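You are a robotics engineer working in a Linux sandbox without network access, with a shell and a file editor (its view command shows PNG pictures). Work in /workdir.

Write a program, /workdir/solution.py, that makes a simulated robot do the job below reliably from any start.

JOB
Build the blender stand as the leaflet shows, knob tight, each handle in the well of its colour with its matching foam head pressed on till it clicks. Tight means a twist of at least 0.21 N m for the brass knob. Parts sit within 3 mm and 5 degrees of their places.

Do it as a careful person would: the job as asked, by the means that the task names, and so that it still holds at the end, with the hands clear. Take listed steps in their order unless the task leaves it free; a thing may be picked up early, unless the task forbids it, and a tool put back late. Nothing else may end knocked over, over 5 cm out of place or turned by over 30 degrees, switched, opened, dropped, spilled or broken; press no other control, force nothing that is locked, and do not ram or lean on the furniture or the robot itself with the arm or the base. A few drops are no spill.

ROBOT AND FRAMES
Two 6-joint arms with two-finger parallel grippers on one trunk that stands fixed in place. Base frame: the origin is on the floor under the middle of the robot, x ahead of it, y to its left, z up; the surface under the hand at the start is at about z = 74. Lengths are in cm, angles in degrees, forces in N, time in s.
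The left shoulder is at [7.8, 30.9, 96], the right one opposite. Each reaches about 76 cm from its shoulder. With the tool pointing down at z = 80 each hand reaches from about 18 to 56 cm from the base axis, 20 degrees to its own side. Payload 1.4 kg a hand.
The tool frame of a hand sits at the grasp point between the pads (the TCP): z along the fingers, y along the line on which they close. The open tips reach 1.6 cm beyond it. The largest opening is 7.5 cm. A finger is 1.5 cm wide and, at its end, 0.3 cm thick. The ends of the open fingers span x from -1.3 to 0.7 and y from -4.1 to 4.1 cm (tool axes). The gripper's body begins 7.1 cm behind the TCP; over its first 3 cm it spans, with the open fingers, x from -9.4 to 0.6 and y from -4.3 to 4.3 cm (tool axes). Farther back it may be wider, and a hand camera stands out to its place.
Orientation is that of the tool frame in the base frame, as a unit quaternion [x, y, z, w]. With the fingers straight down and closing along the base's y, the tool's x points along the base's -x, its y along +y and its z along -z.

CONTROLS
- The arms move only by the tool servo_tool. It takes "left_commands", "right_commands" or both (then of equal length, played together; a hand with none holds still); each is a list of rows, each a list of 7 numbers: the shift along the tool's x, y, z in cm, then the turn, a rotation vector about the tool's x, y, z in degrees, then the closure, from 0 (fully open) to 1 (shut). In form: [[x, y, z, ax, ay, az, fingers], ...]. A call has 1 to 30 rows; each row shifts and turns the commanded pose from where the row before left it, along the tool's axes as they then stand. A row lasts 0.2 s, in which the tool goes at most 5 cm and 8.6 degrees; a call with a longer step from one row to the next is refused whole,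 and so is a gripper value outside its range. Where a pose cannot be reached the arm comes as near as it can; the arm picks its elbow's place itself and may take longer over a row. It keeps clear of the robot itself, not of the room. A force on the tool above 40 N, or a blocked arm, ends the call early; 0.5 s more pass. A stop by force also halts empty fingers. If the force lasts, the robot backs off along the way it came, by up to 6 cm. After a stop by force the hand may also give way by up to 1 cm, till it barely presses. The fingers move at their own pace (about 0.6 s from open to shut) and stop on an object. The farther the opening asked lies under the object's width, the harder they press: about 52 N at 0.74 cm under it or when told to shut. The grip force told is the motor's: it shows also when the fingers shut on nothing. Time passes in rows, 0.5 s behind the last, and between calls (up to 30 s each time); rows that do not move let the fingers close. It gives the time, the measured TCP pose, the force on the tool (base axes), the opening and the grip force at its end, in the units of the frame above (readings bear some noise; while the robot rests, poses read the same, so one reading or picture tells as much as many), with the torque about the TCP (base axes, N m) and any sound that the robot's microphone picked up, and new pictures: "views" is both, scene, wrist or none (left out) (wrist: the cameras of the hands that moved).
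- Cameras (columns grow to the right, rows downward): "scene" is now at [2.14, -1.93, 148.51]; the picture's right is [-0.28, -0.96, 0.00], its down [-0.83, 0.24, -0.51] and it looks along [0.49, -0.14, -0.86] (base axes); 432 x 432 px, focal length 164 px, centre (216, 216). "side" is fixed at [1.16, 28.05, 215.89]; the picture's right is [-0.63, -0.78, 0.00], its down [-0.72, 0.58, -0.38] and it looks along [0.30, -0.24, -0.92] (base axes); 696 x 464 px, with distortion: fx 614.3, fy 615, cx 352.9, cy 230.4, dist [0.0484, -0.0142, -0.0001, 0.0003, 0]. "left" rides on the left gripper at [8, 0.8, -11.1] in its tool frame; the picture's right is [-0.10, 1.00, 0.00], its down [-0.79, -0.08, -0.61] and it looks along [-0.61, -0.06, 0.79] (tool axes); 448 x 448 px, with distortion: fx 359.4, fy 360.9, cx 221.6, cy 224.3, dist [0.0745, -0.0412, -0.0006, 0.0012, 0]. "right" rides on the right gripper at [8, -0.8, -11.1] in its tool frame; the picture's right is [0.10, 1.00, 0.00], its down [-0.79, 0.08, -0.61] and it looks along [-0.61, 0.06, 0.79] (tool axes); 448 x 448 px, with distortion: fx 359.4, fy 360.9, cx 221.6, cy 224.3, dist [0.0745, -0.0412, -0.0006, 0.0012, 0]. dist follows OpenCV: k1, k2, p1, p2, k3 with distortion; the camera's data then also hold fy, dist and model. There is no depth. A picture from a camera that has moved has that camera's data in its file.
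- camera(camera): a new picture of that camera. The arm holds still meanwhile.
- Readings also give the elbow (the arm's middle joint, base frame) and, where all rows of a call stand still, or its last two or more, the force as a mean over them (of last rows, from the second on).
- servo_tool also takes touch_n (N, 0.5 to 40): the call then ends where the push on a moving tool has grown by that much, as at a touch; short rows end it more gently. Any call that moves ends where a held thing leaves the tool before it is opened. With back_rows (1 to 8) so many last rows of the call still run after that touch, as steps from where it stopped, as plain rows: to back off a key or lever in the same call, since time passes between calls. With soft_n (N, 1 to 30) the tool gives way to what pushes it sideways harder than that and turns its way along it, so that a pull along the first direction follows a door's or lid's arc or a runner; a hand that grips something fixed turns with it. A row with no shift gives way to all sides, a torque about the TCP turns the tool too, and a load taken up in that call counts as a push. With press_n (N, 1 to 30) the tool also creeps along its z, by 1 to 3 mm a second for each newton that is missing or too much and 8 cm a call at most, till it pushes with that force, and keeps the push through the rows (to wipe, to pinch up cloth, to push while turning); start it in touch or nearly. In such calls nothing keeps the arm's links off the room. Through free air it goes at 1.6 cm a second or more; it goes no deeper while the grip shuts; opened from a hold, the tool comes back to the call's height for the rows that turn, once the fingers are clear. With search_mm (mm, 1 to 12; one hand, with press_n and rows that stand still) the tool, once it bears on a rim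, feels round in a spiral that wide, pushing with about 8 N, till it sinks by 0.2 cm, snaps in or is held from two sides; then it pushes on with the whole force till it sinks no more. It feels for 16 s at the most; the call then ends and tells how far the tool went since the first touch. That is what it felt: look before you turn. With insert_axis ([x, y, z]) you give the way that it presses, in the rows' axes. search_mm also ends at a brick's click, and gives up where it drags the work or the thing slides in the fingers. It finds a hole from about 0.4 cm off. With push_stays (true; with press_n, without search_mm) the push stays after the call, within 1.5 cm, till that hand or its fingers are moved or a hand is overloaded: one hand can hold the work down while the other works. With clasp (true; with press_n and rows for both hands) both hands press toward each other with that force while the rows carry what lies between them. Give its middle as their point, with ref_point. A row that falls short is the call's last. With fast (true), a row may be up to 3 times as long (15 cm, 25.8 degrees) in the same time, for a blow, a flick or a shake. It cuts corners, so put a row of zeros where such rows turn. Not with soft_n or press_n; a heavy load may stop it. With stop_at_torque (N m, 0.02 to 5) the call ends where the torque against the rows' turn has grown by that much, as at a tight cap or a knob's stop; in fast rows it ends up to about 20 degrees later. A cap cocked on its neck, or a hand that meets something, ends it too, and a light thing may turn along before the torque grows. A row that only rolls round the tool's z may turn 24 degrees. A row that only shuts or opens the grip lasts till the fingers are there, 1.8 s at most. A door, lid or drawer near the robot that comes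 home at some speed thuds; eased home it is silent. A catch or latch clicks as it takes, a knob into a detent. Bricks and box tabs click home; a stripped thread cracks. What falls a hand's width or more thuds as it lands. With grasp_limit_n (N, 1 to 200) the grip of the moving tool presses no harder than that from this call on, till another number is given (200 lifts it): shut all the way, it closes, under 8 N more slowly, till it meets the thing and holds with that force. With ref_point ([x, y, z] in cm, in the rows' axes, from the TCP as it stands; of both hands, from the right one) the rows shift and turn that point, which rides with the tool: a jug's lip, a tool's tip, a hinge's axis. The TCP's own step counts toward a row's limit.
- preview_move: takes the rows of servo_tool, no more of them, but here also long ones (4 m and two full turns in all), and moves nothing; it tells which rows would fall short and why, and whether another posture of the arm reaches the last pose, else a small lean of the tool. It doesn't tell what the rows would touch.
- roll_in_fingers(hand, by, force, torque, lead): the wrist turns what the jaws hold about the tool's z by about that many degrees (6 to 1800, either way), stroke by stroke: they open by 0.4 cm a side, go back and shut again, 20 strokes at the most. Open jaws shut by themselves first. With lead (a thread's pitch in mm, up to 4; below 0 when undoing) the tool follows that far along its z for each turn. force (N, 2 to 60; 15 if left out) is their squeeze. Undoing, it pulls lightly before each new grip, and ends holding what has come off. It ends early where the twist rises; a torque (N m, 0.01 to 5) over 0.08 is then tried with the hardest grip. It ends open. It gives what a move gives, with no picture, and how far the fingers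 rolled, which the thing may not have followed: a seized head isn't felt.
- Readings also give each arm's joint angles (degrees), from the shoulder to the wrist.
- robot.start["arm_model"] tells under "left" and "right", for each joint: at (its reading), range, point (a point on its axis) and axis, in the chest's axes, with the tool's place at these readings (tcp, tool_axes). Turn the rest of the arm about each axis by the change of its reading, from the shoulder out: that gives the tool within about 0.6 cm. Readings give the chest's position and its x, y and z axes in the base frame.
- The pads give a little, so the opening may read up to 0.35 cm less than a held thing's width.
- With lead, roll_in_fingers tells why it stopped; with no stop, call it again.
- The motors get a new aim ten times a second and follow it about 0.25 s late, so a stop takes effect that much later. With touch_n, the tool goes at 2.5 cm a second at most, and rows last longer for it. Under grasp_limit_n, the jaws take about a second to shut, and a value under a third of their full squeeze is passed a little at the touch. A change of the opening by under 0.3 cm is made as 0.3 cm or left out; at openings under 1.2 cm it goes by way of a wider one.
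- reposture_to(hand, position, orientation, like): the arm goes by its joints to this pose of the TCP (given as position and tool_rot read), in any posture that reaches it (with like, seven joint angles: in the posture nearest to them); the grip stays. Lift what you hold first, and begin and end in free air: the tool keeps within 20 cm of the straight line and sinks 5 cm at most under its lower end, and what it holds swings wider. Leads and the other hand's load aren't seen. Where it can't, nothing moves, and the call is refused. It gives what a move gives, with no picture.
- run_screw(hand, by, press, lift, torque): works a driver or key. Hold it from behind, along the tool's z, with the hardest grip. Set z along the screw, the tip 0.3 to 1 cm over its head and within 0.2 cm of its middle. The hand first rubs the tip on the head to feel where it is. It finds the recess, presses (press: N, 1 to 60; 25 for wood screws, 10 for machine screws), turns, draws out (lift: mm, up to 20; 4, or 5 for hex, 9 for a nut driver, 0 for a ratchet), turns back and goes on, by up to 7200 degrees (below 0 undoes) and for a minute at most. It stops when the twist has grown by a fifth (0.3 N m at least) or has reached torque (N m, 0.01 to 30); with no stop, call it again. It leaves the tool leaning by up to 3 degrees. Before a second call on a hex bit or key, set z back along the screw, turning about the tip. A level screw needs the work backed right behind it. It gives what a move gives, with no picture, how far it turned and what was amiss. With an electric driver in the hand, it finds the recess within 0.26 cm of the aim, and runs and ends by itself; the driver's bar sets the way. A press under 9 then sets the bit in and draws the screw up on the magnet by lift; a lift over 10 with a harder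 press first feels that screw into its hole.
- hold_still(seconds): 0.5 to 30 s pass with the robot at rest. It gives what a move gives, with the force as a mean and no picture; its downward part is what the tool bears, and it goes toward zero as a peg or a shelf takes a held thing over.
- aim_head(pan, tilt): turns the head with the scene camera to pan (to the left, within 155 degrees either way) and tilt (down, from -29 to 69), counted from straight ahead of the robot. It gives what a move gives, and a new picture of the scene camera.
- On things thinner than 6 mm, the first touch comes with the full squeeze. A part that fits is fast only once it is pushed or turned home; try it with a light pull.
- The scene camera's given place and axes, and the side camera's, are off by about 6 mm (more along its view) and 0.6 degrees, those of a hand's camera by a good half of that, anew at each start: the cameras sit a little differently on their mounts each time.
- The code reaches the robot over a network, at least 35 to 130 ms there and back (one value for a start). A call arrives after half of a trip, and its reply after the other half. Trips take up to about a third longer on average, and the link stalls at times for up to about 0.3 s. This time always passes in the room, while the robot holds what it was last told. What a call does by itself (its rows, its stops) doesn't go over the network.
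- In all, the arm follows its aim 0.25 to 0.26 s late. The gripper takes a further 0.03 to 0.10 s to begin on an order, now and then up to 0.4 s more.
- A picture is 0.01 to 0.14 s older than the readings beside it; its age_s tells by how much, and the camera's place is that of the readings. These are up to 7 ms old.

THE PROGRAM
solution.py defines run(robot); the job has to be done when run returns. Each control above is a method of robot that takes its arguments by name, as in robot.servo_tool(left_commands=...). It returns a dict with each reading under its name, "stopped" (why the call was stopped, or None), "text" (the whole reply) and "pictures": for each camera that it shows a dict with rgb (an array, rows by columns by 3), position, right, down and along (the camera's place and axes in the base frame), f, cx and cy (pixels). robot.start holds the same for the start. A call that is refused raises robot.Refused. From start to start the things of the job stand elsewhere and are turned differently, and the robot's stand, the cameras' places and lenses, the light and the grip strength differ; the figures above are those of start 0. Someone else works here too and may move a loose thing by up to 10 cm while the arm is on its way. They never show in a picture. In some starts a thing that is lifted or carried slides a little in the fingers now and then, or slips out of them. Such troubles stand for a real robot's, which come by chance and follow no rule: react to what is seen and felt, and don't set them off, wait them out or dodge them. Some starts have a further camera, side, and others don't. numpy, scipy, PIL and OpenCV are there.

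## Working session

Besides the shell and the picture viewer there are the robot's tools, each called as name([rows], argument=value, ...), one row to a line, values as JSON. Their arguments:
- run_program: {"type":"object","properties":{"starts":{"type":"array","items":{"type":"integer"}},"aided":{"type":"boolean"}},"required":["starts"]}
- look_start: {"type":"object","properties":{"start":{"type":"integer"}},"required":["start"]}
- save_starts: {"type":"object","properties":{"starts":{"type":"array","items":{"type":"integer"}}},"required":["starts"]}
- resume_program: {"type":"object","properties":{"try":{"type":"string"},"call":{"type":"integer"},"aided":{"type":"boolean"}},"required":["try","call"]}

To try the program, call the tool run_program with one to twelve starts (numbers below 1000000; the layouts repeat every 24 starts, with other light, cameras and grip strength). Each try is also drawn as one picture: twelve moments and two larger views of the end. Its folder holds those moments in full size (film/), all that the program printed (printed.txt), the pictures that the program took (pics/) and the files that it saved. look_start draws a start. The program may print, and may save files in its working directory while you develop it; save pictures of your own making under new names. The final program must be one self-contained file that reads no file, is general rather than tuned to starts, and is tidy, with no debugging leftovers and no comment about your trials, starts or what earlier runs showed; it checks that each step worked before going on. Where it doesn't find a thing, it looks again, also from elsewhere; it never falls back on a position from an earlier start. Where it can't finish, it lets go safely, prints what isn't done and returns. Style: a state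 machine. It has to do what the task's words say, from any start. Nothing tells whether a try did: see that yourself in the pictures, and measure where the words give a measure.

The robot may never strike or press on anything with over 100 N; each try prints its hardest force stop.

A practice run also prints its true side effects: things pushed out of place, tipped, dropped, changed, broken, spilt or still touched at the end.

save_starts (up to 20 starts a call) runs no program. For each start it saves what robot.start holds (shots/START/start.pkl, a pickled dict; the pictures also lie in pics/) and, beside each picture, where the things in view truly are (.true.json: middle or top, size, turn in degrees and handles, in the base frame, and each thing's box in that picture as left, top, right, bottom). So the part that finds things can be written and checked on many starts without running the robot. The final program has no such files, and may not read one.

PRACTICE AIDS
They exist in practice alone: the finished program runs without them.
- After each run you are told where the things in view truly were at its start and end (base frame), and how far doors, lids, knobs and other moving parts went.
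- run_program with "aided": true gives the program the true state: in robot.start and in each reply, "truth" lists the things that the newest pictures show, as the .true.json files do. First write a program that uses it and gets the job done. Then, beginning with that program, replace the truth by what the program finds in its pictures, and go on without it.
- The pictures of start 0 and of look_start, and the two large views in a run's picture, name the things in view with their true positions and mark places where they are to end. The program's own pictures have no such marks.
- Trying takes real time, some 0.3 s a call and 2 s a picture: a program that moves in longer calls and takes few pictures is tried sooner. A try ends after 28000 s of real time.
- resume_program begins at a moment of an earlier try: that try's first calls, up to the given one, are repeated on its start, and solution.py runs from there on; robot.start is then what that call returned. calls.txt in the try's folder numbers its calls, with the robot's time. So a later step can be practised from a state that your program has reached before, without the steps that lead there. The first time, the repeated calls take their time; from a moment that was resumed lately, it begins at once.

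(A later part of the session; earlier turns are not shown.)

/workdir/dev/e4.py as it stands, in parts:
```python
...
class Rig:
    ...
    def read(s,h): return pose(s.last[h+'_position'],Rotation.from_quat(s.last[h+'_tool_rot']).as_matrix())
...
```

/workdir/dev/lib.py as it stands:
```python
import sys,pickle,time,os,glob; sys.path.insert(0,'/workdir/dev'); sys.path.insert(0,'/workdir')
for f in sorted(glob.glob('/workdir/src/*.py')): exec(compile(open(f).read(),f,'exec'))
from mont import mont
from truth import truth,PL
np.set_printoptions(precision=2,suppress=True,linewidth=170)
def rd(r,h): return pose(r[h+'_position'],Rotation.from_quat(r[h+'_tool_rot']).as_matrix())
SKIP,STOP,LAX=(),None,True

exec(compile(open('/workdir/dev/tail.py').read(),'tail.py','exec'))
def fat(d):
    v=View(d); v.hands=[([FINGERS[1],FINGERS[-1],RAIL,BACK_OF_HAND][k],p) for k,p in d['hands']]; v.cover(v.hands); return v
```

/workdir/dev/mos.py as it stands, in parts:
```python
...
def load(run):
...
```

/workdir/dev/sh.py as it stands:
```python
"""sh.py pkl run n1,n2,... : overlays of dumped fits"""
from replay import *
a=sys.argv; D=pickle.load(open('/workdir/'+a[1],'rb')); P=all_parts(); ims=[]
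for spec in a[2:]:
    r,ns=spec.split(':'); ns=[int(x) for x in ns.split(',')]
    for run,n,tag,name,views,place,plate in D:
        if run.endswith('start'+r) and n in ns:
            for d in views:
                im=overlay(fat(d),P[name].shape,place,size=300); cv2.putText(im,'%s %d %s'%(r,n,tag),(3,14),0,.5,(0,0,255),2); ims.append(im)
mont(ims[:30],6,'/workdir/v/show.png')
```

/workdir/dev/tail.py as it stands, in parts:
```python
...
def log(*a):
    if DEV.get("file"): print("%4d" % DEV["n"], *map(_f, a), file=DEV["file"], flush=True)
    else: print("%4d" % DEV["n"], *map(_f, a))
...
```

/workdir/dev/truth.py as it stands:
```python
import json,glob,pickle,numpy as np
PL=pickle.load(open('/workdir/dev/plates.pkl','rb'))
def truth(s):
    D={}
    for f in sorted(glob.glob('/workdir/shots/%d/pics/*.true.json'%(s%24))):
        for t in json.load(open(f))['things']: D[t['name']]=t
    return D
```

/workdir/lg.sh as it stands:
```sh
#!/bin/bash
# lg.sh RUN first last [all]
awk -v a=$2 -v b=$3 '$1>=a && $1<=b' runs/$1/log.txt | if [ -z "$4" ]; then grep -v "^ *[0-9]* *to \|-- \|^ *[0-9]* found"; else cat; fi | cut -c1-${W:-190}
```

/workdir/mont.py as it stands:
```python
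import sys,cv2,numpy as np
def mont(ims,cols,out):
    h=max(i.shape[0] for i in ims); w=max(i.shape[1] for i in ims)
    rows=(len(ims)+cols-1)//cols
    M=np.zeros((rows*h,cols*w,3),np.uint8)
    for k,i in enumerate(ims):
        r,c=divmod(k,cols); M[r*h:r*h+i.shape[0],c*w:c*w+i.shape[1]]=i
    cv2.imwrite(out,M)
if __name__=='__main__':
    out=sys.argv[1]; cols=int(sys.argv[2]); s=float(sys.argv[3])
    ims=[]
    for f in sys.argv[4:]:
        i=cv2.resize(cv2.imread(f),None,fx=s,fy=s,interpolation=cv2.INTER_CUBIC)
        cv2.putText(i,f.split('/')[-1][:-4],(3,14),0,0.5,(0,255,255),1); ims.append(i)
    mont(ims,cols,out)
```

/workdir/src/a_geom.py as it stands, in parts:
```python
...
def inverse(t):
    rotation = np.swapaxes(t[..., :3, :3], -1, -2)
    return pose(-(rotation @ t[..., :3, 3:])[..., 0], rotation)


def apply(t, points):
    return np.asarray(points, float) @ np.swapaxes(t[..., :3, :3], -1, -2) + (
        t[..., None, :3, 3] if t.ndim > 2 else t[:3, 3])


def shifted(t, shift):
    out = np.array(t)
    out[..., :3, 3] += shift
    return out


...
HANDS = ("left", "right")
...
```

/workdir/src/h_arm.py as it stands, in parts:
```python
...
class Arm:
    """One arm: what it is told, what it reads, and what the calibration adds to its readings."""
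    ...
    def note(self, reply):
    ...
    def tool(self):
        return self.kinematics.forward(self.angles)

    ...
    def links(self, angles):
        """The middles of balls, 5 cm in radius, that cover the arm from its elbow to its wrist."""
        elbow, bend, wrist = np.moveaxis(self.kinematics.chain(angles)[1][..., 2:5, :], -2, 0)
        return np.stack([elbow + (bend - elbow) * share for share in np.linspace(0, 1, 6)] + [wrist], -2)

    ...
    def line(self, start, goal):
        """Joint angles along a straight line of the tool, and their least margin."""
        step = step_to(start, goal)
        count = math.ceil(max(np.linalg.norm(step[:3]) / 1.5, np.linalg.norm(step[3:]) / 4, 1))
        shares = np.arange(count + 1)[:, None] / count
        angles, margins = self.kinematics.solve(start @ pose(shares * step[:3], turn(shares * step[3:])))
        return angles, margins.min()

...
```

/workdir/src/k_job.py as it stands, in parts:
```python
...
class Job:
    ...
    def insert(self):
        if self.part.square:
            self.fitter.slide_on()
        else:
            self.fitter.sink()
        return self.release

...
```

View /workdir/v/show.png

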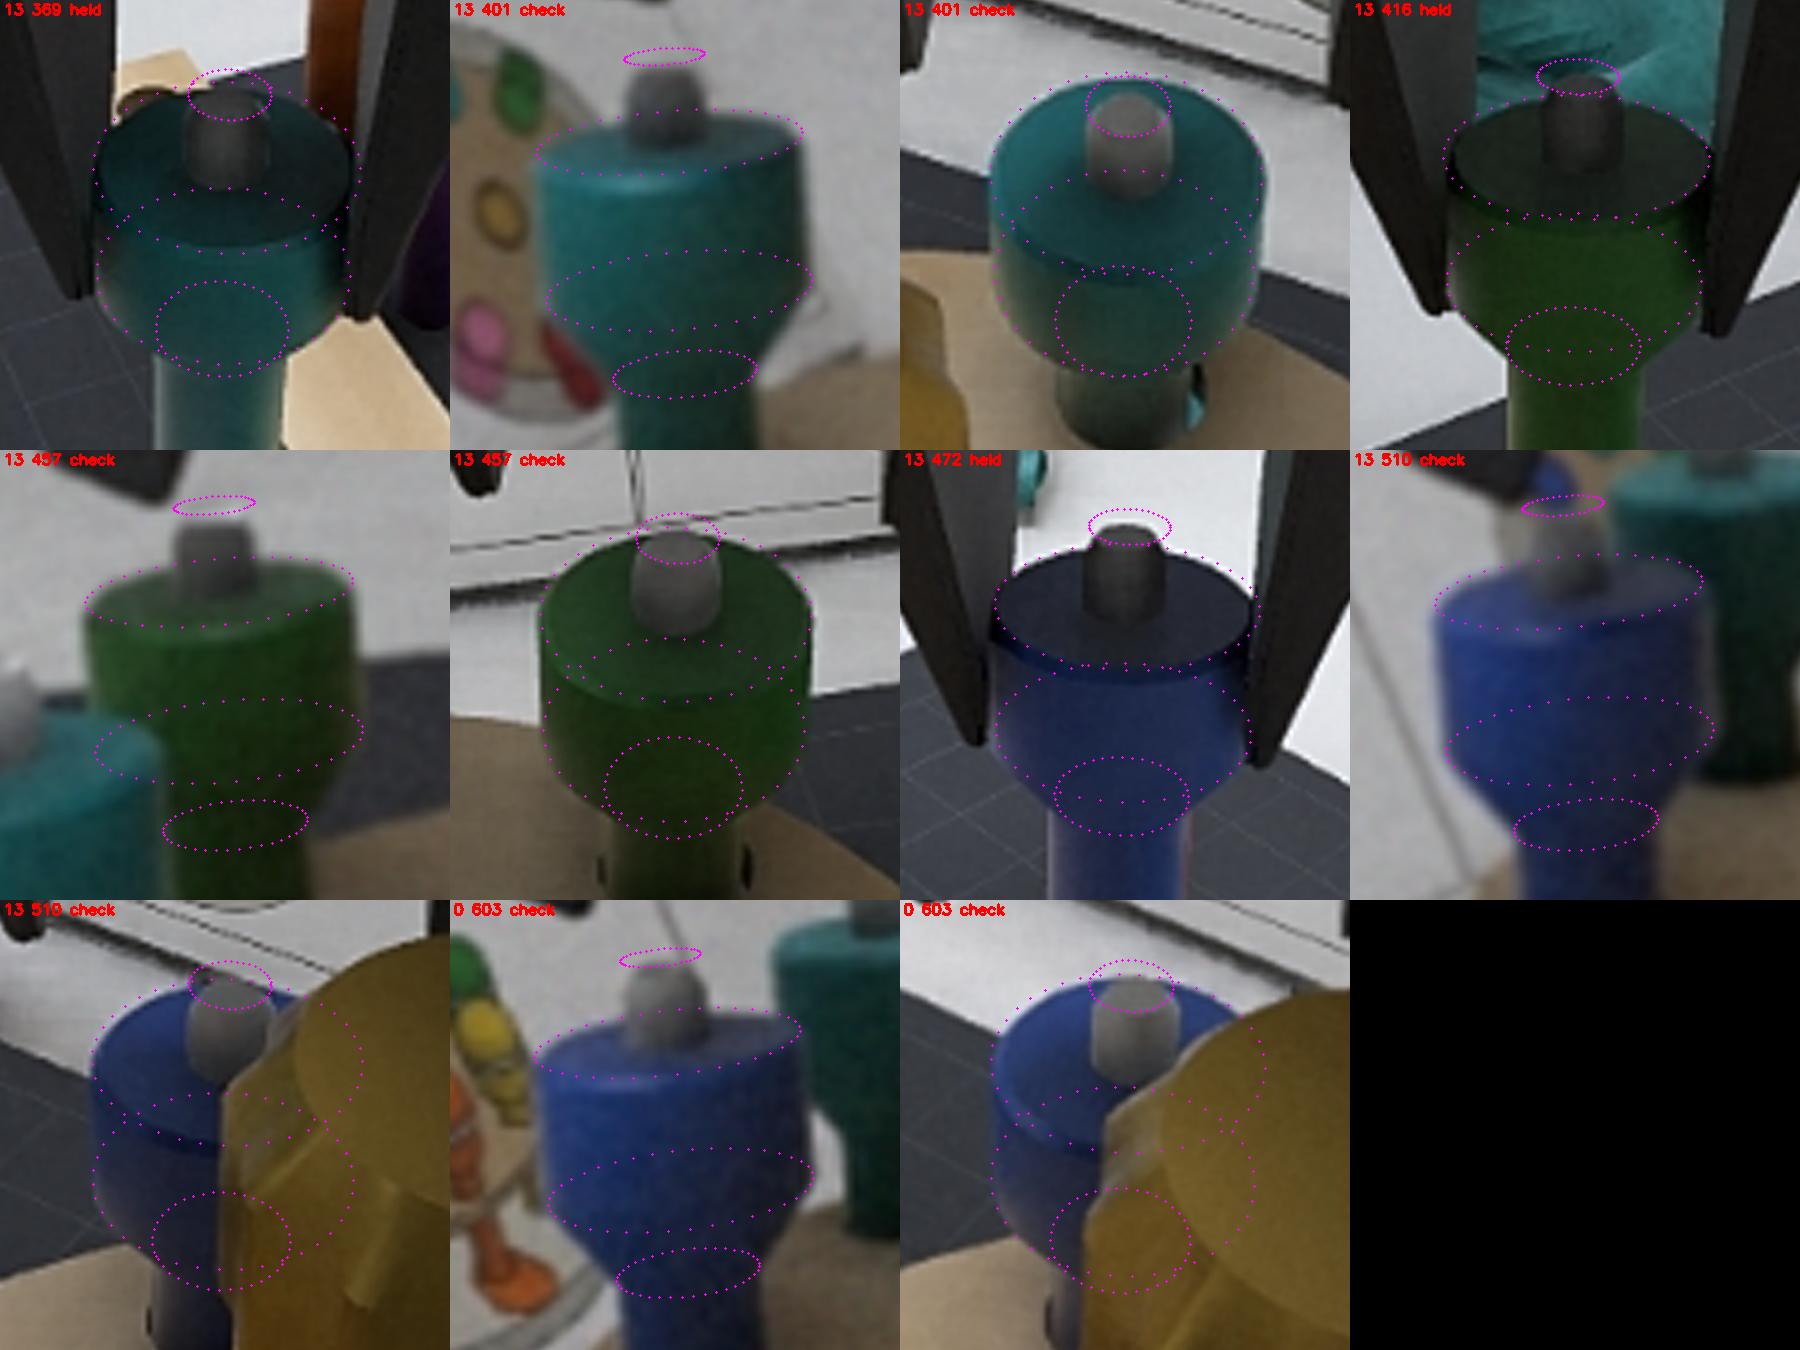

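```bash
cd /workdir/dev && cat > t12.py <<'E'
import re,glob,numpy as np
from collections import defaultdict
np.set_printoptions(precision=2,suppress=True,linewidth=200)
H=defaultdict(list); ev=defaultdict(list)
for f in sorted(glob.glob('/workdir/runs/016_*/log.txt')):
    st=part=None; prev=None; seq=[]
    L=open(f).read().split('\n')
    for i,l in enumerate(L):
        m=re.match(r'\s*\d+ -- (\w+) (.*)',l)
        if m: st,part=m.group(1),m.group(2).split()[-1] if m.group(2) else ''
        m=re.match(r'\s*(\d+)\s+to (\S+) \[(.*?)\] F \[(.*?)\] T \[(.*?)\] rise (\S+)',l)
        if m and st in('insert','screw_on','press_on'):
            miss=np.array(m.group(3).split(),float); F=np.array(m.group(4).split(),float); rise=float(m.group(6))
            nxt=L[i+1]
            if 'PECK' in nxt or '-- release' in nxt or 'Trouble' in nxt:
                H[part,'peck' if '-- release' not in nxt else 'end'].append(rise)
                if 'PECK' in nxt: ev[part].append((f[-14:-8].strip('start_'),int(m.group(1)),rise,miss[:2],F[2]))
for k,v in sorted(H.items()): print(k,np.sort(v))
for r in ev['handle']:
    if r[0] not in('18',): print(*r)
E
python t12.py; grep -h "check .* handle" ../runs/016_start{0,4,9,13}/log.txt | grep -v "\-\-" | awk '{print $5,$6,$7,$9,$13,$14}' | tr '\n' ';' | cut -c1-1500
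```

```text
('disc', 'end') [-0.23 -0.22 -0.14 -0.11 -0.04  0.04]
('handle', 'end') [-0.04  0.01  0.03  0.04  0.04  0.05  0.08  0.12  0.12  0.12  0.13  0.15  0.16  0.17  0.17  0.18  0.18  0.19  0.19  0.21  0.23  0.23  0.23  0.23  0.24  0.24  0.25  0.26  0.29  0.3   0.31  0.32  0.32]
('handle', 'peck') [0.28 0.28 0.28 0.29 0.29 0.3  0.3  0.3  0.31 0.32 0.32 0.33 0.33 0.35 0.36 0.36 0.37 0.38 0.38 0.38 0.38 0.39 0.41 0.43 0.43 0.44 0.45 0.78 0.82 0.89 0.9  0.9  0.92 0.94 0.97 0.98 0.99 1.02 1.28
 1.75 1.79 2.03 4.1  4.31 4.42 4.43 4.47 4.51 4.51 4.53 4.53 4.54 4.55 4.55 4.56 4.59 4.6  4.6  4.61 4.65 4.65 4.66 4.67 4.67 4.68 4.68 4.68 4.69 4.69 4.69 4.7  4.7  4.8  4.82 4.84 4.84 4.84 4.85
 4.85 4.85 4.88 4.88 4.88 4.88 4.89 4.89 4.9  4.93 4.94]
('head', 'peck') [1.13]
('knob', 'peck') [0.96 1.03 1.12 1.15 1.15 1.16 1.17]
('sleeve', 'end') [-0.04 -0.01 -0.01  0.11  0.12  0.9 ]
('sleeve', 'peck') [3.88]
('spacer', 'end') [0.27 0.38 0.4  0.47 0.48 1.  ]
0 648 0.32 [ 0.06 -0.  ] 9.98
0 656 0.33 [0.02 0.04] 11.02
0 665 0.3 [0.01 0.14] 11.17
0 673 0.29 [-0.    0.14] 7.87
13 432 4.84 [0.03 0.31] 10.08
13 656 0.43 [-0.02 -0.01] 8.97
13 664 0.45 [ 0.05 -0.02] 10.53
13 673 0.43 [0.06 0.11] 10.92
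13 682 0.44 [-0.08  0.13] 12.28
13 690 0.37 [0.18 0.04] 7.88
13 746 0.28 [ 0.04 -0.1 ] 8.47
13 754 0.32 [ 0.05 -0.02] 9.2
4 646 0.28 [0.13 0.01] 11.07
4 703 0.36 [-0.01 -0.08] 8.99
4 711 0.38 [-0.03 -0.07] 8.23
4 719 0.41 [ 0.01 -0.08] 8.68
4 727 0.39 [-0.12 -0.02] 12.42
4 735 0.38 [ 0.03 -0.07] 8.18
4 790 0.36 [ 0.02 -0.02] 7.4
4 798 0.38 [ 0.06 -0.01] 11.15
4 805 0.38 [-0.05 -0.12] 7.01
4 813 0.35 [-0.11 -0.03] 7.64
4 821 0.33 [ 0.09 -0.1 ] 7.67
9 401 4.68 [ 0.4  -0.02] 8.59
9 410 4.6 [ 0.52 -0.22] 8.68
9 416 4.68 [-0.03 -0.06] 7.41
9 425 4.66 [ 0.21 -0.  ] 7.97
9 432 4.65 [-0.   -0.14] 7.85
9 453 0.9 [ 0.03 -0.02] 8.26
9 458 0.92 [0.19 0.05] 9.54
9 463 0.9 [ 0.1  -0.03] 9.72
9 468 0.78 [0.11 0.04] 9.16
9 474 0.82 [ 0.01 -0.06] 7.41
9 480 0.97 [ 0.06 -0.05] 7.49
9 485 0.89 [ 0.14 -0.  ] 7.05
9 490 1.02 [0.19 0.06] 7.54
9 495 0.94 [ 0.03 -0.12] 9.12
9 660 4.69 [ 0.68 -0.41] 7.3
9 668 4.67 [ 0.63 -0.34] 7.45
9 675 4.65 [ 0.26 -0.12] 7.64
9 683 4.42 [ 0.59 -0.31] 7.51
9 694 4.1 [ 0.67 -0.68] 6.91
9 709 4.59 [ 0.65 -0.59] 7.66
9 719 4.53 [ 0.93 -0.55] 7.26
9 728 4.61 [ 0.51 -0.29] 7.79
9 737 4.56 [ 0.62 -0.54] 7.41
9 780 0.29 [ 0.18 -0.3 ] 7.7
9 788 0.28 [ 0.08 -0.2 ] 7.09
9 797 0.3 [-0.   -0.08] 7.48
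9 805 0.31 [ 0.05 -0.05] 9.07
9 813 0.3 [ 0.06 -0.04] 7.09
[-0.01 -0.06 0.16] 1.44 0.87 54;[0.05 -0.06 0.20] 0.47 0.91 67;[0.08 -0.01 0.14] 0.46 0.95 57;[-0.06 0.04 0.22] 0.62 0.95 75;[0.04 -0.04 0.15] 0.39 0.87 69;[0.01 -0.08 0.17] 0.45 0.84 81;[0.10 0.03 0.17] 0.60 0.91 85;[-0.07 0.11 0.21] 0.77 0.92 109;[0.01 -0.04 0.17] 1.76 0.88 65;[-0.08 0.15 0.19] 1.03 0.81 62;[0.08 -0.02 0.18] 1.63 0.76 55;[0.02 0.12 0.16] 0.49 0.93 77;[0.11 0.03 0.17] 0.87 0.90 73;[0.01 0.08 0.22] 0.17 0.92 95;[0.12 -0.03 0.26] 0.57 0.79 69;[0.05 -0.01 0.24] 0.85 0.80 85;[0.04 -0.13 0.12] 1.38 0.84 62;[0.16 -0.13 0.22] 0.74 0.88 50;[0.02 -0.04 0.18] 0.33 0.94 34;[0.32 0.22 0.18] 1.35 0.81 81;[-0.04 0.02 0.19] 0.40 0.92 82;[0.14 0.07 0.19] 0.25 0.92 85;[0.08 0.15 0.11] 1.10 0.74 66;[0.02 0.10 0.21] 0.90 0.87 91;[0.06 0.02 0.19] 0.21 0.93 66;[0.07 -0.03 0.21] 0.60 0.92 58;[0.08 0.01 0.17] 0.22 0.89 51;[-0.02 0.01 0.20] 0.38 0.94 77;[0.08 0.03 0.20] 0.68 0.76 66;[0.00 0.04 0.21] 0.53 0.91 77;[0.04 0.10 0.22] 0.18 0.94 103;[0.07 0.00 0.21] 1.00 0.95 86;grep: warning: stray \ before -
```

```bash
cd /workdir && W=150 ./lg.sh 016_start9 632 700 all | grep -v "^ *[0-9]* --" | sed 's/ T \[[^]]*\]//' | head -62; cd dev; python sh.py d16a.pkl 9:642,644,645,646,647,648,649,650,651,652,653,654,655,656,657,658,659,700,701,702,703,704,705,706,395,396,397,398,393,394,392,391,390
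```

```text
 636 inspect purple handle [31.03 12.85 75.17] slope 0.52 yaw -0.01 share 0.83 81 like 0.66 [0.62 0.52 0.44 6.11 78.86] [1.47 1.49 1.47 1.21 0.90]
 636 pick left cost 0.01 angles [-34.79 0.96 143.20 5.97 -0.33 0.44] tilt 29.87
 639 hover [-0.12 -0.02 0.02] share 0.88 63
 643 grasp: miss [0.07 0.07 0.05 -0.25 0.15 0.06] gap 2.41 of 2.50 force [-0.36 0.52 3.26] moved [-0.01 -0.08 0.00 -0.03 -0.01 0.18]
 645 held [0.27 -0.12 -0.23 0.32 -1.96 0.35] share 0.86 65 gap 2.41
 645 put True [52.01 9.05 76.00] slope 0.00 angles [-24.30 39.24 85.64 26.33 -0.26 -3.64] tilt 28.79
 646 observer 74.19 [-17.94 -17.94 9.23]
 648    to 6.18 [0.06 0.47 -0.14 0.28 0.36 -0.04] F [-7.81 4.49 -1.01] rise 6.04
 649    to 6.00 [0.00 0.28 -0.02 0.22 0.29 -0.04] F [-5.64 3.12 -0.03] rise 5.98
 650   sight: change [-0.24 -0.25 0.12 0.01 0.90 -0.03] share 0.92 131 at [-0.24 0.03 6.10 0.24 1.19 -0.07] [0.10 0.10]
 651    to 5.85 [0.09 0.12 -0.01 -0.07 0.29 0.16] F [8.21 -3.68 0.25] rise 5.84
 652    to 5.60 [0.07 -0.01 0.01 -0.18 0.06 0.04] F [6.21 -2.85 0.90] rise 5.61
 653    to 5.35 [-0.03 0.03 -0.12 -0.10 0.08 0.10] F [5.38 -2.01 1.14] rise 5.23
 654    to 5.10 [0.18 -0.14 -0.01 -0.26 -0.29 -0.14] F [-0.34 0.14 1.10] rise 5.09
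 655   sight: change [0.03 -0.04 0.02 -0.04 0.12 -0.14] share 0.93 131 at [0.22 -0.18 5.10 -0.29 -0.18 -0.22] [0.10 0.10]
 656    to 4.90 [0.03 0.02 -0.03 0.14 -0.07 -0.20] F [4.45 -1.98 1.12] rise 4.87
 657    to 4.65 [0.13 -0.00 0.08 -0.00 -0.22 -0.13] F [3.93 -1.49 4.48] rise 4.78
 658    to 4.42 [0.16 0.01 0.27 -0.02 -0.23 -0.11] F [-1.50 0.29 5.34] rise 4.76
 659    to 4.20 [0.46 -0.22 0.41 -0.41 -0.75 -0.12] F [-0.84 0.30 6.53] rise 4.70
 660    to 3.97 [0.68 -0.41 0.60 -0.80 -1.17 -0.10] F [-0.49 0.36 7.30] rise 4.69
 660   PECK 1
 661    to 5.04 [0.26 -0.02 0.10 -0.03 -0.26 -0.08] F [-1.04 0.79 -3.35] rise 5.14
 662    to 5.40 [0.31 -0.06 0.08 -0.02 -0.25 -0.08] F [-1.74 0.61 -3.10] rise 5.48
 663    to 5.19 [0.01 0.05 -0.04 0.23 0.06 -0.19] F [4.55 -1.62 0.16] rise 5.15
 664    to 4.90 [0.08 0.00 0.06 0.23 0.01 -0.11] F [-1.26 1.62 1.67] rise 4.96
 665    to 4.72 [0.07 -0.06 0.09 0.17 -0.08 -0.16] F [-0.05 0.83 2.56] rise 4.82
 666    to 4.49 [0.10 -0.05 0.23 0.19 -0.16 -0.12] F [1.24 -0.30 5.66] rise 4.79
 667    to 4.25 [0.19 -0.12 0.38 0.09 -0.28 -0.08] F [-1.04 1.24 6.61] rise 4.73
 668    to 4.01 [0.63 -0.34 0.54 -0.37 -1.02 0.02] F [-2.01 1.20 7.45] rise 4.67
 668   PECK 2
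 669    to 5.03 [0.21 0.06 0.01 0.05 -0.50 0.08] F [4.78 -2.01 -1.99] rise 5.04
 670    to 5.40 [-0.06 0.16 -0.10 0.18 -0.26 0.02] F [0.90 -0.08 -3.66] rise 5.30
 671    to 5.10 [-0.04 0.18 0.09 0.21 -0.18 -0.02] F [-2.18 1.26 0.49] rise 5.19
 672    to 4.90 [-0.10 0.11 -0.04 0.18 -0.14 -0.09] F [-0.67 0.71 2.45] rise 4.87
 673    to 4.65 [-0.10 0.13 0.11 0.17 -0.16 -0.08] F [-0.47 0.35 2.74] rise 4.77
 674    to 4.42 [-0.05 0.08 0.16 0.18 -0.15 -0.08] F [-4.49 2.99 5.14] rise 4.65
 675    to 4.20 [0.26 -0.12 0.33 -0.26 -0.82 -0.01] F [-0.17 0.73 7.64] rise 4.65
 675   PECK 3
 676    to 5.02 [0.24 -0.03 0.14 -0.08 -0.30 -0.03] F [-6.03 2.65 -1.88] rise 5.16
 677    to 5.40 [0.16 0.05 0.01 0.11 -0.05 -0.02] F [-3.46 1.26 -2.79] rise 5.41
 678    to 5.16 [-0.07 0.16 -0.09 0.11 0.30 -0.07] F [4.51 -2.48 0.93] rise 5.07
 679    to 4.90 [-0.01 0.17 -0.18 -0.01 0.12 0.00] F [3.50 -2.06 1.57] rise 4.72
 680    to 4.49 [0.02 0.12 0.03 -0.08 0.02 -0.12] F [1.23 -0.90 5.27] rise 4.59
 681    to 4.25 [0.18 -0.07 0.23 -0.31 -0.40 -0.28] F [-0.89 0.46 5.90] rise 4.57
 682    to 4.01 [0.26 -0.16 0.40 -0.36 -0.60 -0.28] F [-1.87 1.07 6.40] rise 4.51
 683    to 3.77 [0.59 -0.31 0.53 -0.74 -1.09 -0.19] F [-0.76 0.48 7.51] rise 4.42
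 683   PECK 4
 684    to 4.91 [-0.10 -0.13 0.04 0.11 0.14 -0.11] F [-0.77 1.11 -2.92] rise 4.95
 685    to 5.40 [-0.08 -0.05 -0.12 0.17 0.22 -0.06] F [0.67 -0.16 -4.05] rise 5.28
 686    to 5.09 [-0.20 -0.03 -0.23 0.13 0.22 -0.04] F [7.04 -3.33 0.29] rise 4.86
 687    to 4.90 [-0.12 -0.12 -0.04 -0.01 0.10 -0.01] F [3.25 -0.93 -0.06] rise 4.86
 688    to 4.64 [-0.07 -0.11 -0.09 -0.16 -0.05 0.00] F [2.98 -1.50 1.44] rise 4.55
 689    to 4.42 [-0.04 -0.10 0.02 -0.17 -0.08 0.03] F [2.60 -0.98 1.62] rise 4.44
 690    to 4.19 [0.02 -0.12 0.15 -0.19 -0.10 0.08] F [2.19 -0.36 4.10] rise 4.39
 691    to 3.97 [0.08 -0.22 0.31 -0.20 -0.11 0.02] F [-6.41 3.44 3.61] rise 4.32
 692    to 3.75 [0.24 -0.25 0.48 -0.34 -0.34 0.11] F [-1.09 0.53 6.49] rise 4.33
 693    to 3.52 [0.55 -0.52 0.55 -0.78 -1.01 0.08] F [-1.47 0.80 6.39] rise 4.17
 694    to 3.30 [0.67 -0.68 0.69 -1.03 -1.28 0.08] F [-0.41 0.36 6.91] rise 4.10
 694   PECK 5
 695    to 4.53 [0.04 0.04 -0.01 -0.05 -0.10 0.24] F [0.51 -0.22 -3.86] rise 4.52
 696    to 4.97 [0.04 -0.04 -0.05 -0.11 -0.16 0.19] F [0.34 -0.54 -4.05] rise 4.92
 697    to 5.40 [-0.07 -0.04 -0.01 -0.05 -0.10 0.10] F [0.57 -0.02 -3.78] rise 5.39
```

View /workdir/v/show.png

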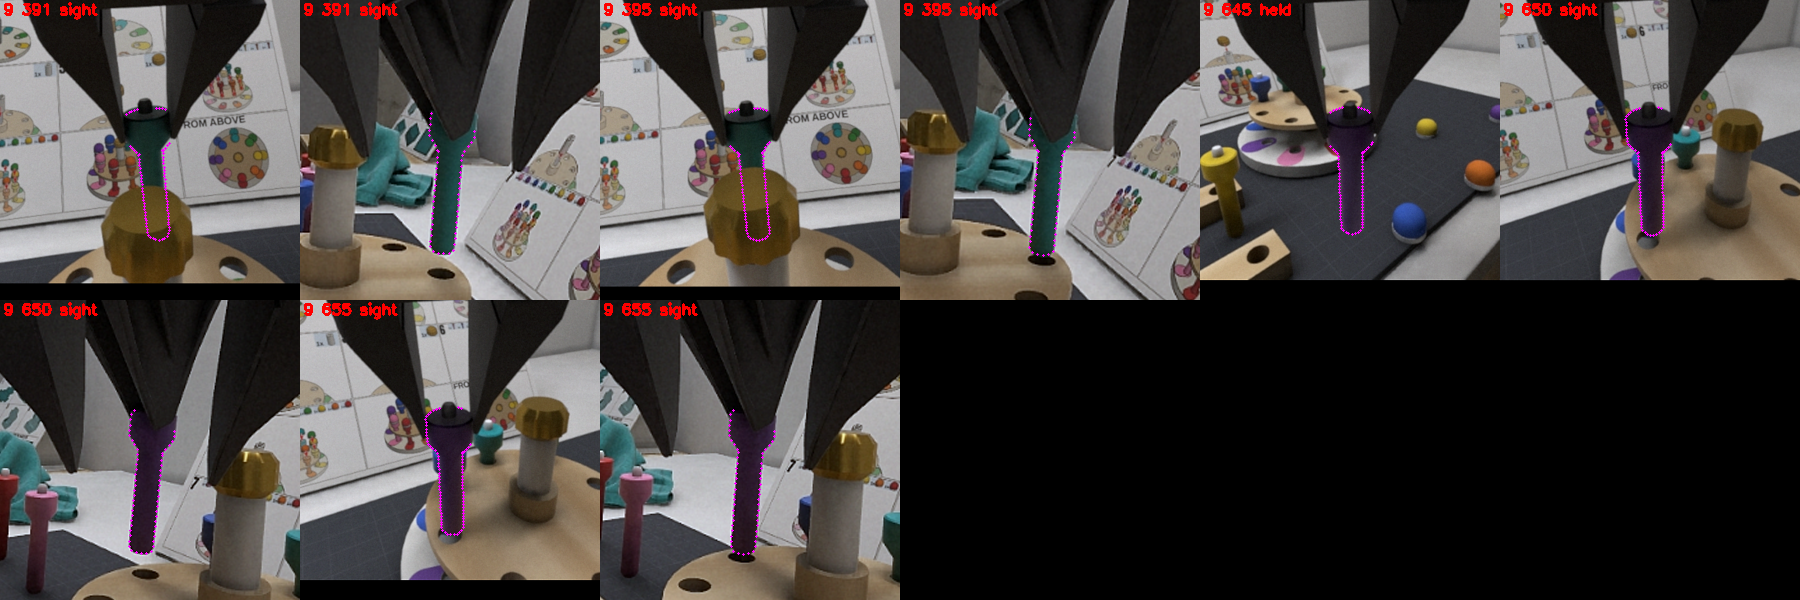

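```bash
cd /workdir/dev && cat > t13.py <<'E'
from lib import *
for run,ns in (('016_start0',(951,952,953)),('016_start13',(963,964,965,966,967,968,969,970))):
    L=pickle.load(open('/workdir/runs/%s/log.pkl'%run,'rb'))
    for n in ns:
        name,kw,r=L[n]
        t=[l for l in r['text'].split('\n') if 'reach' in l or 'short' in l or 'clear' in l]
        print(run,n,{k:len(v) if isinstance(v,list) else v for k,v in kw.items()},[x[:420] for x in t])
        if t: print('   L',r['left_position'],r['left_joint angles'],'R',r['right_position'],r['right_joint angles'])
E
python t13.py; cd ..; W=170 ./lg.sh 016_start13 955 972;  W=170 ./lg.sh 016_start0 423 426
```

```text
016_start0 951 {'right_commands': 17} []
016_start0 952 {'left_commands': 26} ['left hand out of reach, approached as far as the arm can: row 21 (row 21: the arm would meet the other arm; short by 1.0 cm and 1.0 degrees)']
   L [38.22, -5.11, 92.59] [59.4, 29.9, 0.0, 87.7, 35.9, 137.1, 51.0] R [50.35, -11.36, 88.71] [23.0, 50.3, 0.0, 52.7, 66.6, 83.0, -30.2]
016_start0 953 {'right_commands': 3} ['right hand out of reach, approached as far as the arm can: row 1 (row 1: the arm would meet the other arm; short by 0.4 cm and 0.0 degrees)']
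   L [38.32, -5.08, 92.65] [59.4, 30.0, 0.0, 87.6, 35.9, 137.4, 51.2] R [50.35, -11.36, 88.71] [23.0, 50.3, 0.0, 52.7, 66.6, 83.0, -30.2]
016_start13 963 {'right_commands': 3} []
016_start13 964 {'right_commands': 3} ['right hand out of reach, approached as far as the arm can: row 1 (row 1: the arm would meet the other arm; short by 0.4 cm and 0.0 degrees)']
   L [34.72, -15.64, 93.26] [68.3, 36.4, 0.0, 79.9, 25.1, 135.8, 43.9] R [50.15, -16.33, 87.02] [18.1, 37.8, 0.0, 78.8, 45.6, 87.1, -20.4]
016_start13 965 {'right_commands': 4} ['right hand out of reach, approached as far as the arm can: row 1 (row 1: the arm would meet the other arm; short by 0.5 cm and 3.0 degrees)']
   L [34.73, -15.64, 93.25] [68.3, 36.4, 0.0, 79.9, 25.1, 135.8, 43.9] R [50.14, -16.33, 87.01] [18.1, 37.8, 0.0, 78.9, 45.6, 87.1, -20.4]
016_start13 966 {'right_commands': 3} []
016_start13 967 {'views': 'wrist', 'right_commands': 1} []
016_start13 968 {'left_commands': 25} []
016_start13 969 {'right_commands': 7} []
016_start13 970 {'left_commands': 28} ['left hand out of reach, approached as far as the arm can: row 23 (row 23: the arm would meet the other arm; short by 0.4 cm and 0.0 degrees)']
   L [34.06, -11.23, 93.99] [68.4, 38.2, 0.0, 72.0, 48.8, 142.8, 60.0] R [49.94, -16.05, 88.27] [17.8, 37.5, 0.0, 76.4, 49.1, 84.3, -24.0]
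 957   handle [0.12 -0.04 0.32 1.26 0.39 -70.71] 0.24 14
 957   sight: change [0.18 -0.04 -0.03 1.64 -1.16 -0.21] share 0.74 35 at [0.28 -0.12 2.10 1.12 -1.30 0.28] [0.10 0.10]
 961   handle [0.11 -0.02 0.08 0.48 -0.73 -70.72] 0.16 8
 961   sight: change [0.07 0.02 0.02 0.22 -1.17 0.13] share 0.79 37 at [-0.00 -0.21 1.24 -0.48 -1.18 0.20] [0.10 0.10]
 964 PRINT Trouble: the right arm fell short.
 965 PRINT Trouble: the right arm fell short.
 967 held [-0.18 0.06 -0.01 -0.55 1.45 0.09] share 0.83 30 gap 2.59
 967 put True [50.06 -16.21 83.69] slope 0.00 angles [17.30 38.60 80.59 44.01 -6.92 -26.97] tilt 18.14
 969 observer -47.00 [-36.44 0.00 6.42]
 970 PRINT Trouble: the left arm fell short.
 971 put False [27.53 18.48 74.80] slope 0.00 angles [66.65 62.62 57.60 41.75 2.05 1.07] tilt 18.14
 424    TEXT stopped in row 3 (left hand): the torque grew by the amount asked; the commanded pose is now the measured one [stopped in row 3 (left hand): the torque grew 
 424   stroke 2171.73 True T [-0.30 -0.09 -0.21] F [-8.70 10.10 -4.30] miss [-0.24 0.08 -0.32 0.51 -0.41 -0.23] gap 2.89
 425 PRINT Trouble: the left arm can't follow a straight line.
```

```bash
cd /workdir/dev && cat > t14.py <<'E'
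from lib import *
def arms(run,n):
    L=pickle.load(open('/workdir/runs/%s/log.pkl'%run,'rb'))
    st=dict(L[0][2]); st['pictures']={c:dict(p,rgb=np.zeros((8,8,3),np.uint8)) for c,p in st['pictures'].items()}
    A=[Arm(h,st) for h in HANDS]
    for a in A: a.note(L[n][2])
    return A
def balls(a):
    b=a.balls(); return np.vstack([np.c_[apply(a.tool,b[:,:3]),b[:,3]],np.insert(a.links(a.angles),3,5,axis=1)])
if __name__=='__main__':
    for run,n in (('016_start0',952),('016_start13',964),('016_start13',970)):
        A=arms(run,n); l,r=balls(A[0]),balls(A[1]); d=cdist(l[:,:3],r[:,:3])-l[:,3:]-r[:,3]
        print(run,n,d.min(),len(l))
        for k in np.argsort(d.ravel())[:4]:
            i,j=np.unravel_index(k,d.shape); print('    ',i,j,d[i,j].round(2),apply(inverse(A[0].tool),l[i,:3]),l[i,3],'|',apply(inverse(A[1].tool),r[j,:3]),r[j,3])
    for run,n in (('016_start0',425),('016_start0',1140),('016_start18',688)):
        a=arms(run,n)[0]; print(a.read,a.kinematics.limits, [a.line(a.tool,shifted(a.tool,h*Z))[1] for h in (0,1,2,3,5)],a.tool[:3,3])
    # closest approaches that were fine
    for run in ('016_start0','016_start4','016_start9','016_start13'):
        L=pickle.load(open('/workdir/runs/%s/log.pkl'%run,'rb')); A=arms(run,0); out=[]
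        for n in range(1,len(L),2):
            for a in A: a.note(L[n][2])
            l,r=balls(A[0]),balls(A[1]); out.append(((cdist(l[:,:3],r[:,:3])-l[:,3:]-r[:,3]).min(),n))
        o=np.array(out); loc=[(round(d,1),int(n)) for d,n in o if d<6 and d==o[abs(o[:,1]-n)<20,0].min()]
        print(run,sorted(set(loc))[:14])
E
python t14.py
```

```text
016_start0 952 4.445834910628699 63
     62 57 4.45 [ -4.4   -0.   -16.63] 5.0 | [ 12.14  11.14 -27.31] 5.0
     62 58 4.73 [ -4.4   -0.   -16.63] 5.0 | [  7.89   8.55 -26.48] 5.0
     27 62 5.43 [-8.6  -3.22 -4.8 ] 1.35 | [ -4.4    0.   -16.63] 5.0
     32 59 5.51 [-8.4 -3.3 -7. ] 1.3 | [  3.64   5.96 -25.64] 5.0
016_start13 964 4.013094016666862 63
     32 59 4.01 [-8.4 -3.3 -7. ] 1.3 | [  3.52   3.61 -29.16] 5.0
     62 57 4.2 [ -4.4   -0.   -16.63] 5.0 | [ 11.56   6.88 -34.3 ] 5.0
     27 59 4.28 [-8.6  -3.21 -4.8 ] 1.35 | [  3.52   3.61 -29.16] 5.0
     33 59 4.45 [-8.4 -1.1 -7. ] 1.3 | [  3.52   3.61 -29.16] 5.0
016_start13 970 4.132272802481557 63
     61 57 4.13 [ -9.51   2.95 -21.1 ] 5.0 | [ 11.34   8.81 -33.15] 5.0
     62 57 4.51 [ -4.4    0.   -16.63] 5.0 | [ 11.34   8.81 -33.15] 5.0
     61 56 4.51 [ -9.51   2.95 -21.1 ] 5.0 | [ 15.35  10.84 -35.44] 5.0
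     32 59 5.16 [-8.4 -3.3 -7. ] 1.3 | [  3.32   4.74 -28.57] 5.0
[-44.73  58.46  37.53  65.51 -14.37 -42.82] [[-173.  -88.    2.  -88.  -88. -118.]
 [ 148.  118.  175.   88.   88.  118.]] [np.float64(8.768171320638185), np.float64(4.6442762980887125), np.float64(-0.9098508037997028), np.float64(-13.246122426485432), np.float64(-31.8981565245345)] [45.32 -7.22 89.2 ]
[-37.44  63.76  33.17  73.58  -4.42 -17.4 ] [[-173.  -88.    2.  -88.  -88. -118.]
 [ 148.  118.  175.   88.   88.  118.]] [np.float64(4.405831043169957), np.float64(-0.011103060027840783), np.float64(-6.998643948957065), np.float64(-30.481658468669497), np.float64(-32.16424161852838)] [46.12 -0.76 86.23]
[-39.54  66.37  22.65  75.05   3.41   3.45] [[-173.  -88.    2.  -88.  -88. -118.]
 [ 148.  118.  175.   88.   88.  118.]] [np.float64(-6.105869571346188), np.float64(-30.427638561041462), np.float64(-31.261056728754653), np.float64(-32.1395257921836), np.float64(-34.03161660618883)] [46.37 -4.27 88.7 ]
016_start0 [(np.float64(2.1), 779), (np.float64(2.3), 673), (np.float64(2.5), 599), (np.float64(3.9), 829), (np.float64(3.9), 863), (np.float64(3.9), 1283), (np.float64(4.0), 289), (np.float64(4.2), 121), (np.float64(4.2), 247), (np.float64(4.2), 501), (np.float64(4.2), 715), (np.float64(4.2), 1165), (np.float64(4.4), 481), (np.float64(4.4), 953)]
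016_start4 [(np.float64(2.3), 831), (np.float64(2.4), 451), (np.float64(2.5), 425), (np.float64(2.7), 727), (np.float64(2.7), 1043), (np.float64(2.8), 679), (np.float64(2.9), 765), (np.float64(2.9), 971), (np.float64(3.2), 1151), (np.float64(3.2), 1175), (np.float64(3.3), 1359), (np.float64(3.4), 149), (np.float64(3.4), 215), (np.float64(3.4), 241)]
016_start9 [(np.float64(1.2), 1537), (np.float64(1.6), 1093), (np.float64(1.7), 457), (np.float64(1.7), 625), (np.float64(1.9), 963), (np.float64(2.1), 737), (np.float64(2.2), 709), (np.float64(2.2), 1281), (np.float64(2.5), 1591), (np.float64(2.7), 187), (np.float64(2.8), 875), (np.float64(3.1), 409), (np.float64(3.3), 1147), (np.float64(3.4), 1433)]
016_start13 [(np.float64(1.6), 681), (np.float64(2.5), 451), (np.float64(2.7), 809), (np.float64(3.0), 603), (np.float64(3.0), 1003), (np.float64(3.0), 1209), (np.float64(3.1), 151), (np.float64(3.1), 555), (np.float64(3.2), 1153), (np.float64(3.2), 1365), (np.float64(3.3), 183), (np.float64(3.3), 205), (np.float64(3.3), 395), (np.float64(3.3), 909)]
```

```bash
cd /workdir && W=150 ./lg.sh 016_start13 938 957; echo; W=150 ./lg.sh 016_start13 1021 1056 | grep -v press;  echo; W=150 ./lg.sh 016_start4 1400 1497 | grep -v "press\|seek\|sight\|handle \[" | tail -22; cd dev; python sh.py d16b.pkl 13:932,935,943,946,950,951,952,957,1003,1012,1015,1026,1035,1036,1037
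```

```text
 938 check green head [-0.05 -0.19 0.57] slope 0.84 yaw -35.01 share 0.79 19 sz 0.07 [0.10]
 938 PRINT Trouble: the green head isn't in its place.
 943 inspect green head [50.28 -16.36 84.35] slope 19.40 yaw -1.23 share 0.92 72 like 0.88 [19.40 34.48 12.93] [1.80 0.92 0.59]
 943 pick right cost 0.20 angles [14.78 25.39 105.08 16.24 -2.98 11.58] tilt 33.41
 946 hover [-0.22 0.14 -0.01] share 0.98 47
 950 grasp: miss [0.15 -0.02 -0.00 0.11 0.13 -0.31] gap 2.59 of 2.79 force [-5.43 -1.22 2.05] moved [-0.00 -0.01 0.06 -0.02 0.01 -0.05]
 952 held [-0.14 -0.02 -0.02 0.26 3.96 -0.01] share 0.72 26 gap 2.59
 952 put True [50.06 -16.21 83.69] slope 0.00 angles [16.88 38.16 81.50 42.58 -7.03 -22.12] tilt 19.06
 953 observer -52.49 [-28.73 3.78 7.76]
 957   handle [0.12 -0.04 0.32 1.26 0.39 -70.71] 0.24 14
 957   sight: change [0.18 -0.04 -0.03 1.64 -1.16 -0.21] share 0.74 35 at [0.28 -0.12 2.10 1.12 -1.30 0.28] [0.10 0.10]

1021 check blue head [0.27 0.33 0.49] slope 0.20 yaw -24.81 share 0.67 20 sz 0.07 [0.10]
1021 PRINT Trouble: the blue head isn't in its place.
1026 inspect blue head [50.14 -7.11 84.72] slope 23.28 yaw 2.57 share 0.89 66 like 0.83 [23.28 23.19 0.00 45.00 90.00 135.00 180.00] [1.72 0.77 0.00 0
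1026 pick right cost 0.50 angles [36.12 53.31 55.52 58.66 22.96 -3.70] tilt 25.98
1029 hover [-0.14 0.01 0.03] share 1.00 44
1033 grasp: miss [-0.07 0.00 -0.02 0.02 -0.22 0.34] gap 2.67 of 2.79 force [-0.55 -0.84 0.05] moved [-0.13 -0.17 0.02 0.43 -0.27 0.24]
1035 held [0.12 -0.14 0.19 -0.56 0.81 0.09] share 0.85 29 gap 2.67
1035 put True [50.03 -7.44 83.69] slope 0.00 angles [27.86 55.56 50.50 64.36 -5.52 -31.89] tilt 11.04
1036 observer -154.81 [0.00 28.98 7.76]
1040   handle [0.15 0.05 0.26 -1.86 -1.57 -14.92] 0.38 21
1040   slid? [0.36 0.42 -0.30 5.49 -8.63 0.16] 0.71 37 was 0.57 30
1040   slid? [0.25 0.28 -0.34 -0.02 -2.75 0.06] 0.60 31 was 0.71 37
1040   sight: change [0.36 0.42 -0.30 5.49 -8.63 0.16] share 0.71 37 at [0.39 0.48 1.92 5.57 -8.62 0.11] [0.10 0.10]
1044   handle [0.14 0.03 0.16 -0.45 -1.27 -14.92] 0.43 15
1044   slid? [-0.09 -0.17 -0.12 -5.76 7.72 -0.17] 0.69 22 was 0.62 21
1044   slid? [-0.03 -0.13 -0.15 -4.04 5.32 -0.19] 0.70 23 was 0.62 21
1044   sight: change [0.02 -0.13 -0.15 -2.61 1.78 -0.73] share 0.62 21 at [-2.26 -0.41 -0.30 -2.61 4.01 -0.60] [0.10 0.10]
1046   handle [0.11 0.03 0.17 -0.19 -3.50 -14.93] 0.53 8
1046   sight: change [-0.23 0.01 0.28 0.23 0.25 0.40] share 0.79 34 at [-0.39 -0.07 -0.81 0.22 1.31 0.24] [0.10 0.10]
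1055   handle [0.12 -0.00 0.22 2.54 -3.18 -15.01] 0.65 11
1055   sight: change [0.14 0.07 -0.35 -2.01 1.21 -0.22] share 0.95 20 at [-0.13 0.46 -1.83 -1.07 3.01 0.33] [0.10 0.10]
1056 PRINT Trouble: the right arm can't follow a straight line.

1431 hover [0.00 0.05 0.05] share 0.67 32
1435 grasp: miss [-0.17 0.03 -0.04 0.10 -0.38 0.01] gap 2.68 of 2.79 force [1.08 1.87 3.95] moved [-0.06 0.05 0.01 0.04 -0.21 -0.18]
1437 held [-0.17 -0.08 0.29 1.91 -1.44 -0.05] share 0.77 30 gap 2.68
1437 put True [49.52 -13.37 83.69] slope 0.00 angles [21.25 45.81 68.56 54.89 -6.33 -30.63] tilt 12.44
1438 observer -147.86 [0.00 28.98 7.76]
1442   slid? [-0.97 -0.78 0.37 -20.11 18.67 -1.46] 0.44 25 was 0.65 34
1442   slid? [-0.20 -0.30 0.19 -4.17 2.63 -0.02] 0.67 34 was 0.65 34
1446   slid? [-0.97 -0.55 0.34 -19.10 16.75 -1.66] 0.40 22 was 0.55 30
1446   slid? [-1.11 -0.76 0.30 -26.32 22.33 -1.61] 0.33 18 was 0.55 30
1455    TEXT None [heard: snap]
1464 check green head [0.04 -0.04 0.29] slope 0.89 yaw 4.76 share 0.89 66 sz 0.02 [0.10 0.10]
1469 inspect purple head [45.41 -0.32 75.61] slope 38.63 yaw 0.56 share 0.90 19 like 0.85 [38.63 39.77 7.83] [1.76 1.63 1.51]
1469 PRINT Trouble: no way to take the purple head.
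1473 inspect purple head [45.32 -0.20 75.77] slope 39.66 yaw 10.45 share 0.81 22 like 0.82 [38.26 39.66 7.47] [1.57 1.63 1.45]
1473 PRINT Trouble: no way to take the purple head.
1477 inspect purple head [45.28 -0.29 75.79] slope 38.88 yaw 8.32 share 0.72 21 like 0.85 [38.88 38.41 11.90] [1.57 1.55 1.47]
1477 PRINT Trouble: no way to take the purple head.
1481 inspect blue head [30.95 -20.74 76.58] slope 91.12 yaw -21.09 share 0.24 15 like 0.76 [4.28 54.16 22.49 49.33 91.12 117.64 176.30] [0.21 0.94 0.7
1491 inspect blue head [32.31 -28.30 76.11] slope 76.16 yaw 24.76 share 0.61 45 like 0.78 [76.16 74.51 14.43] [1.39 1.35 1.20]
1491 pick left cost 2.98 angles [-66.01 65.97 57.81 15.03 -2.86 -8.67] tilt 41.26
1496 hover [0.44 -0.66 0.13] share 0.42 21
1496 PRINT Trouble: the blue head isn't where it was.
```

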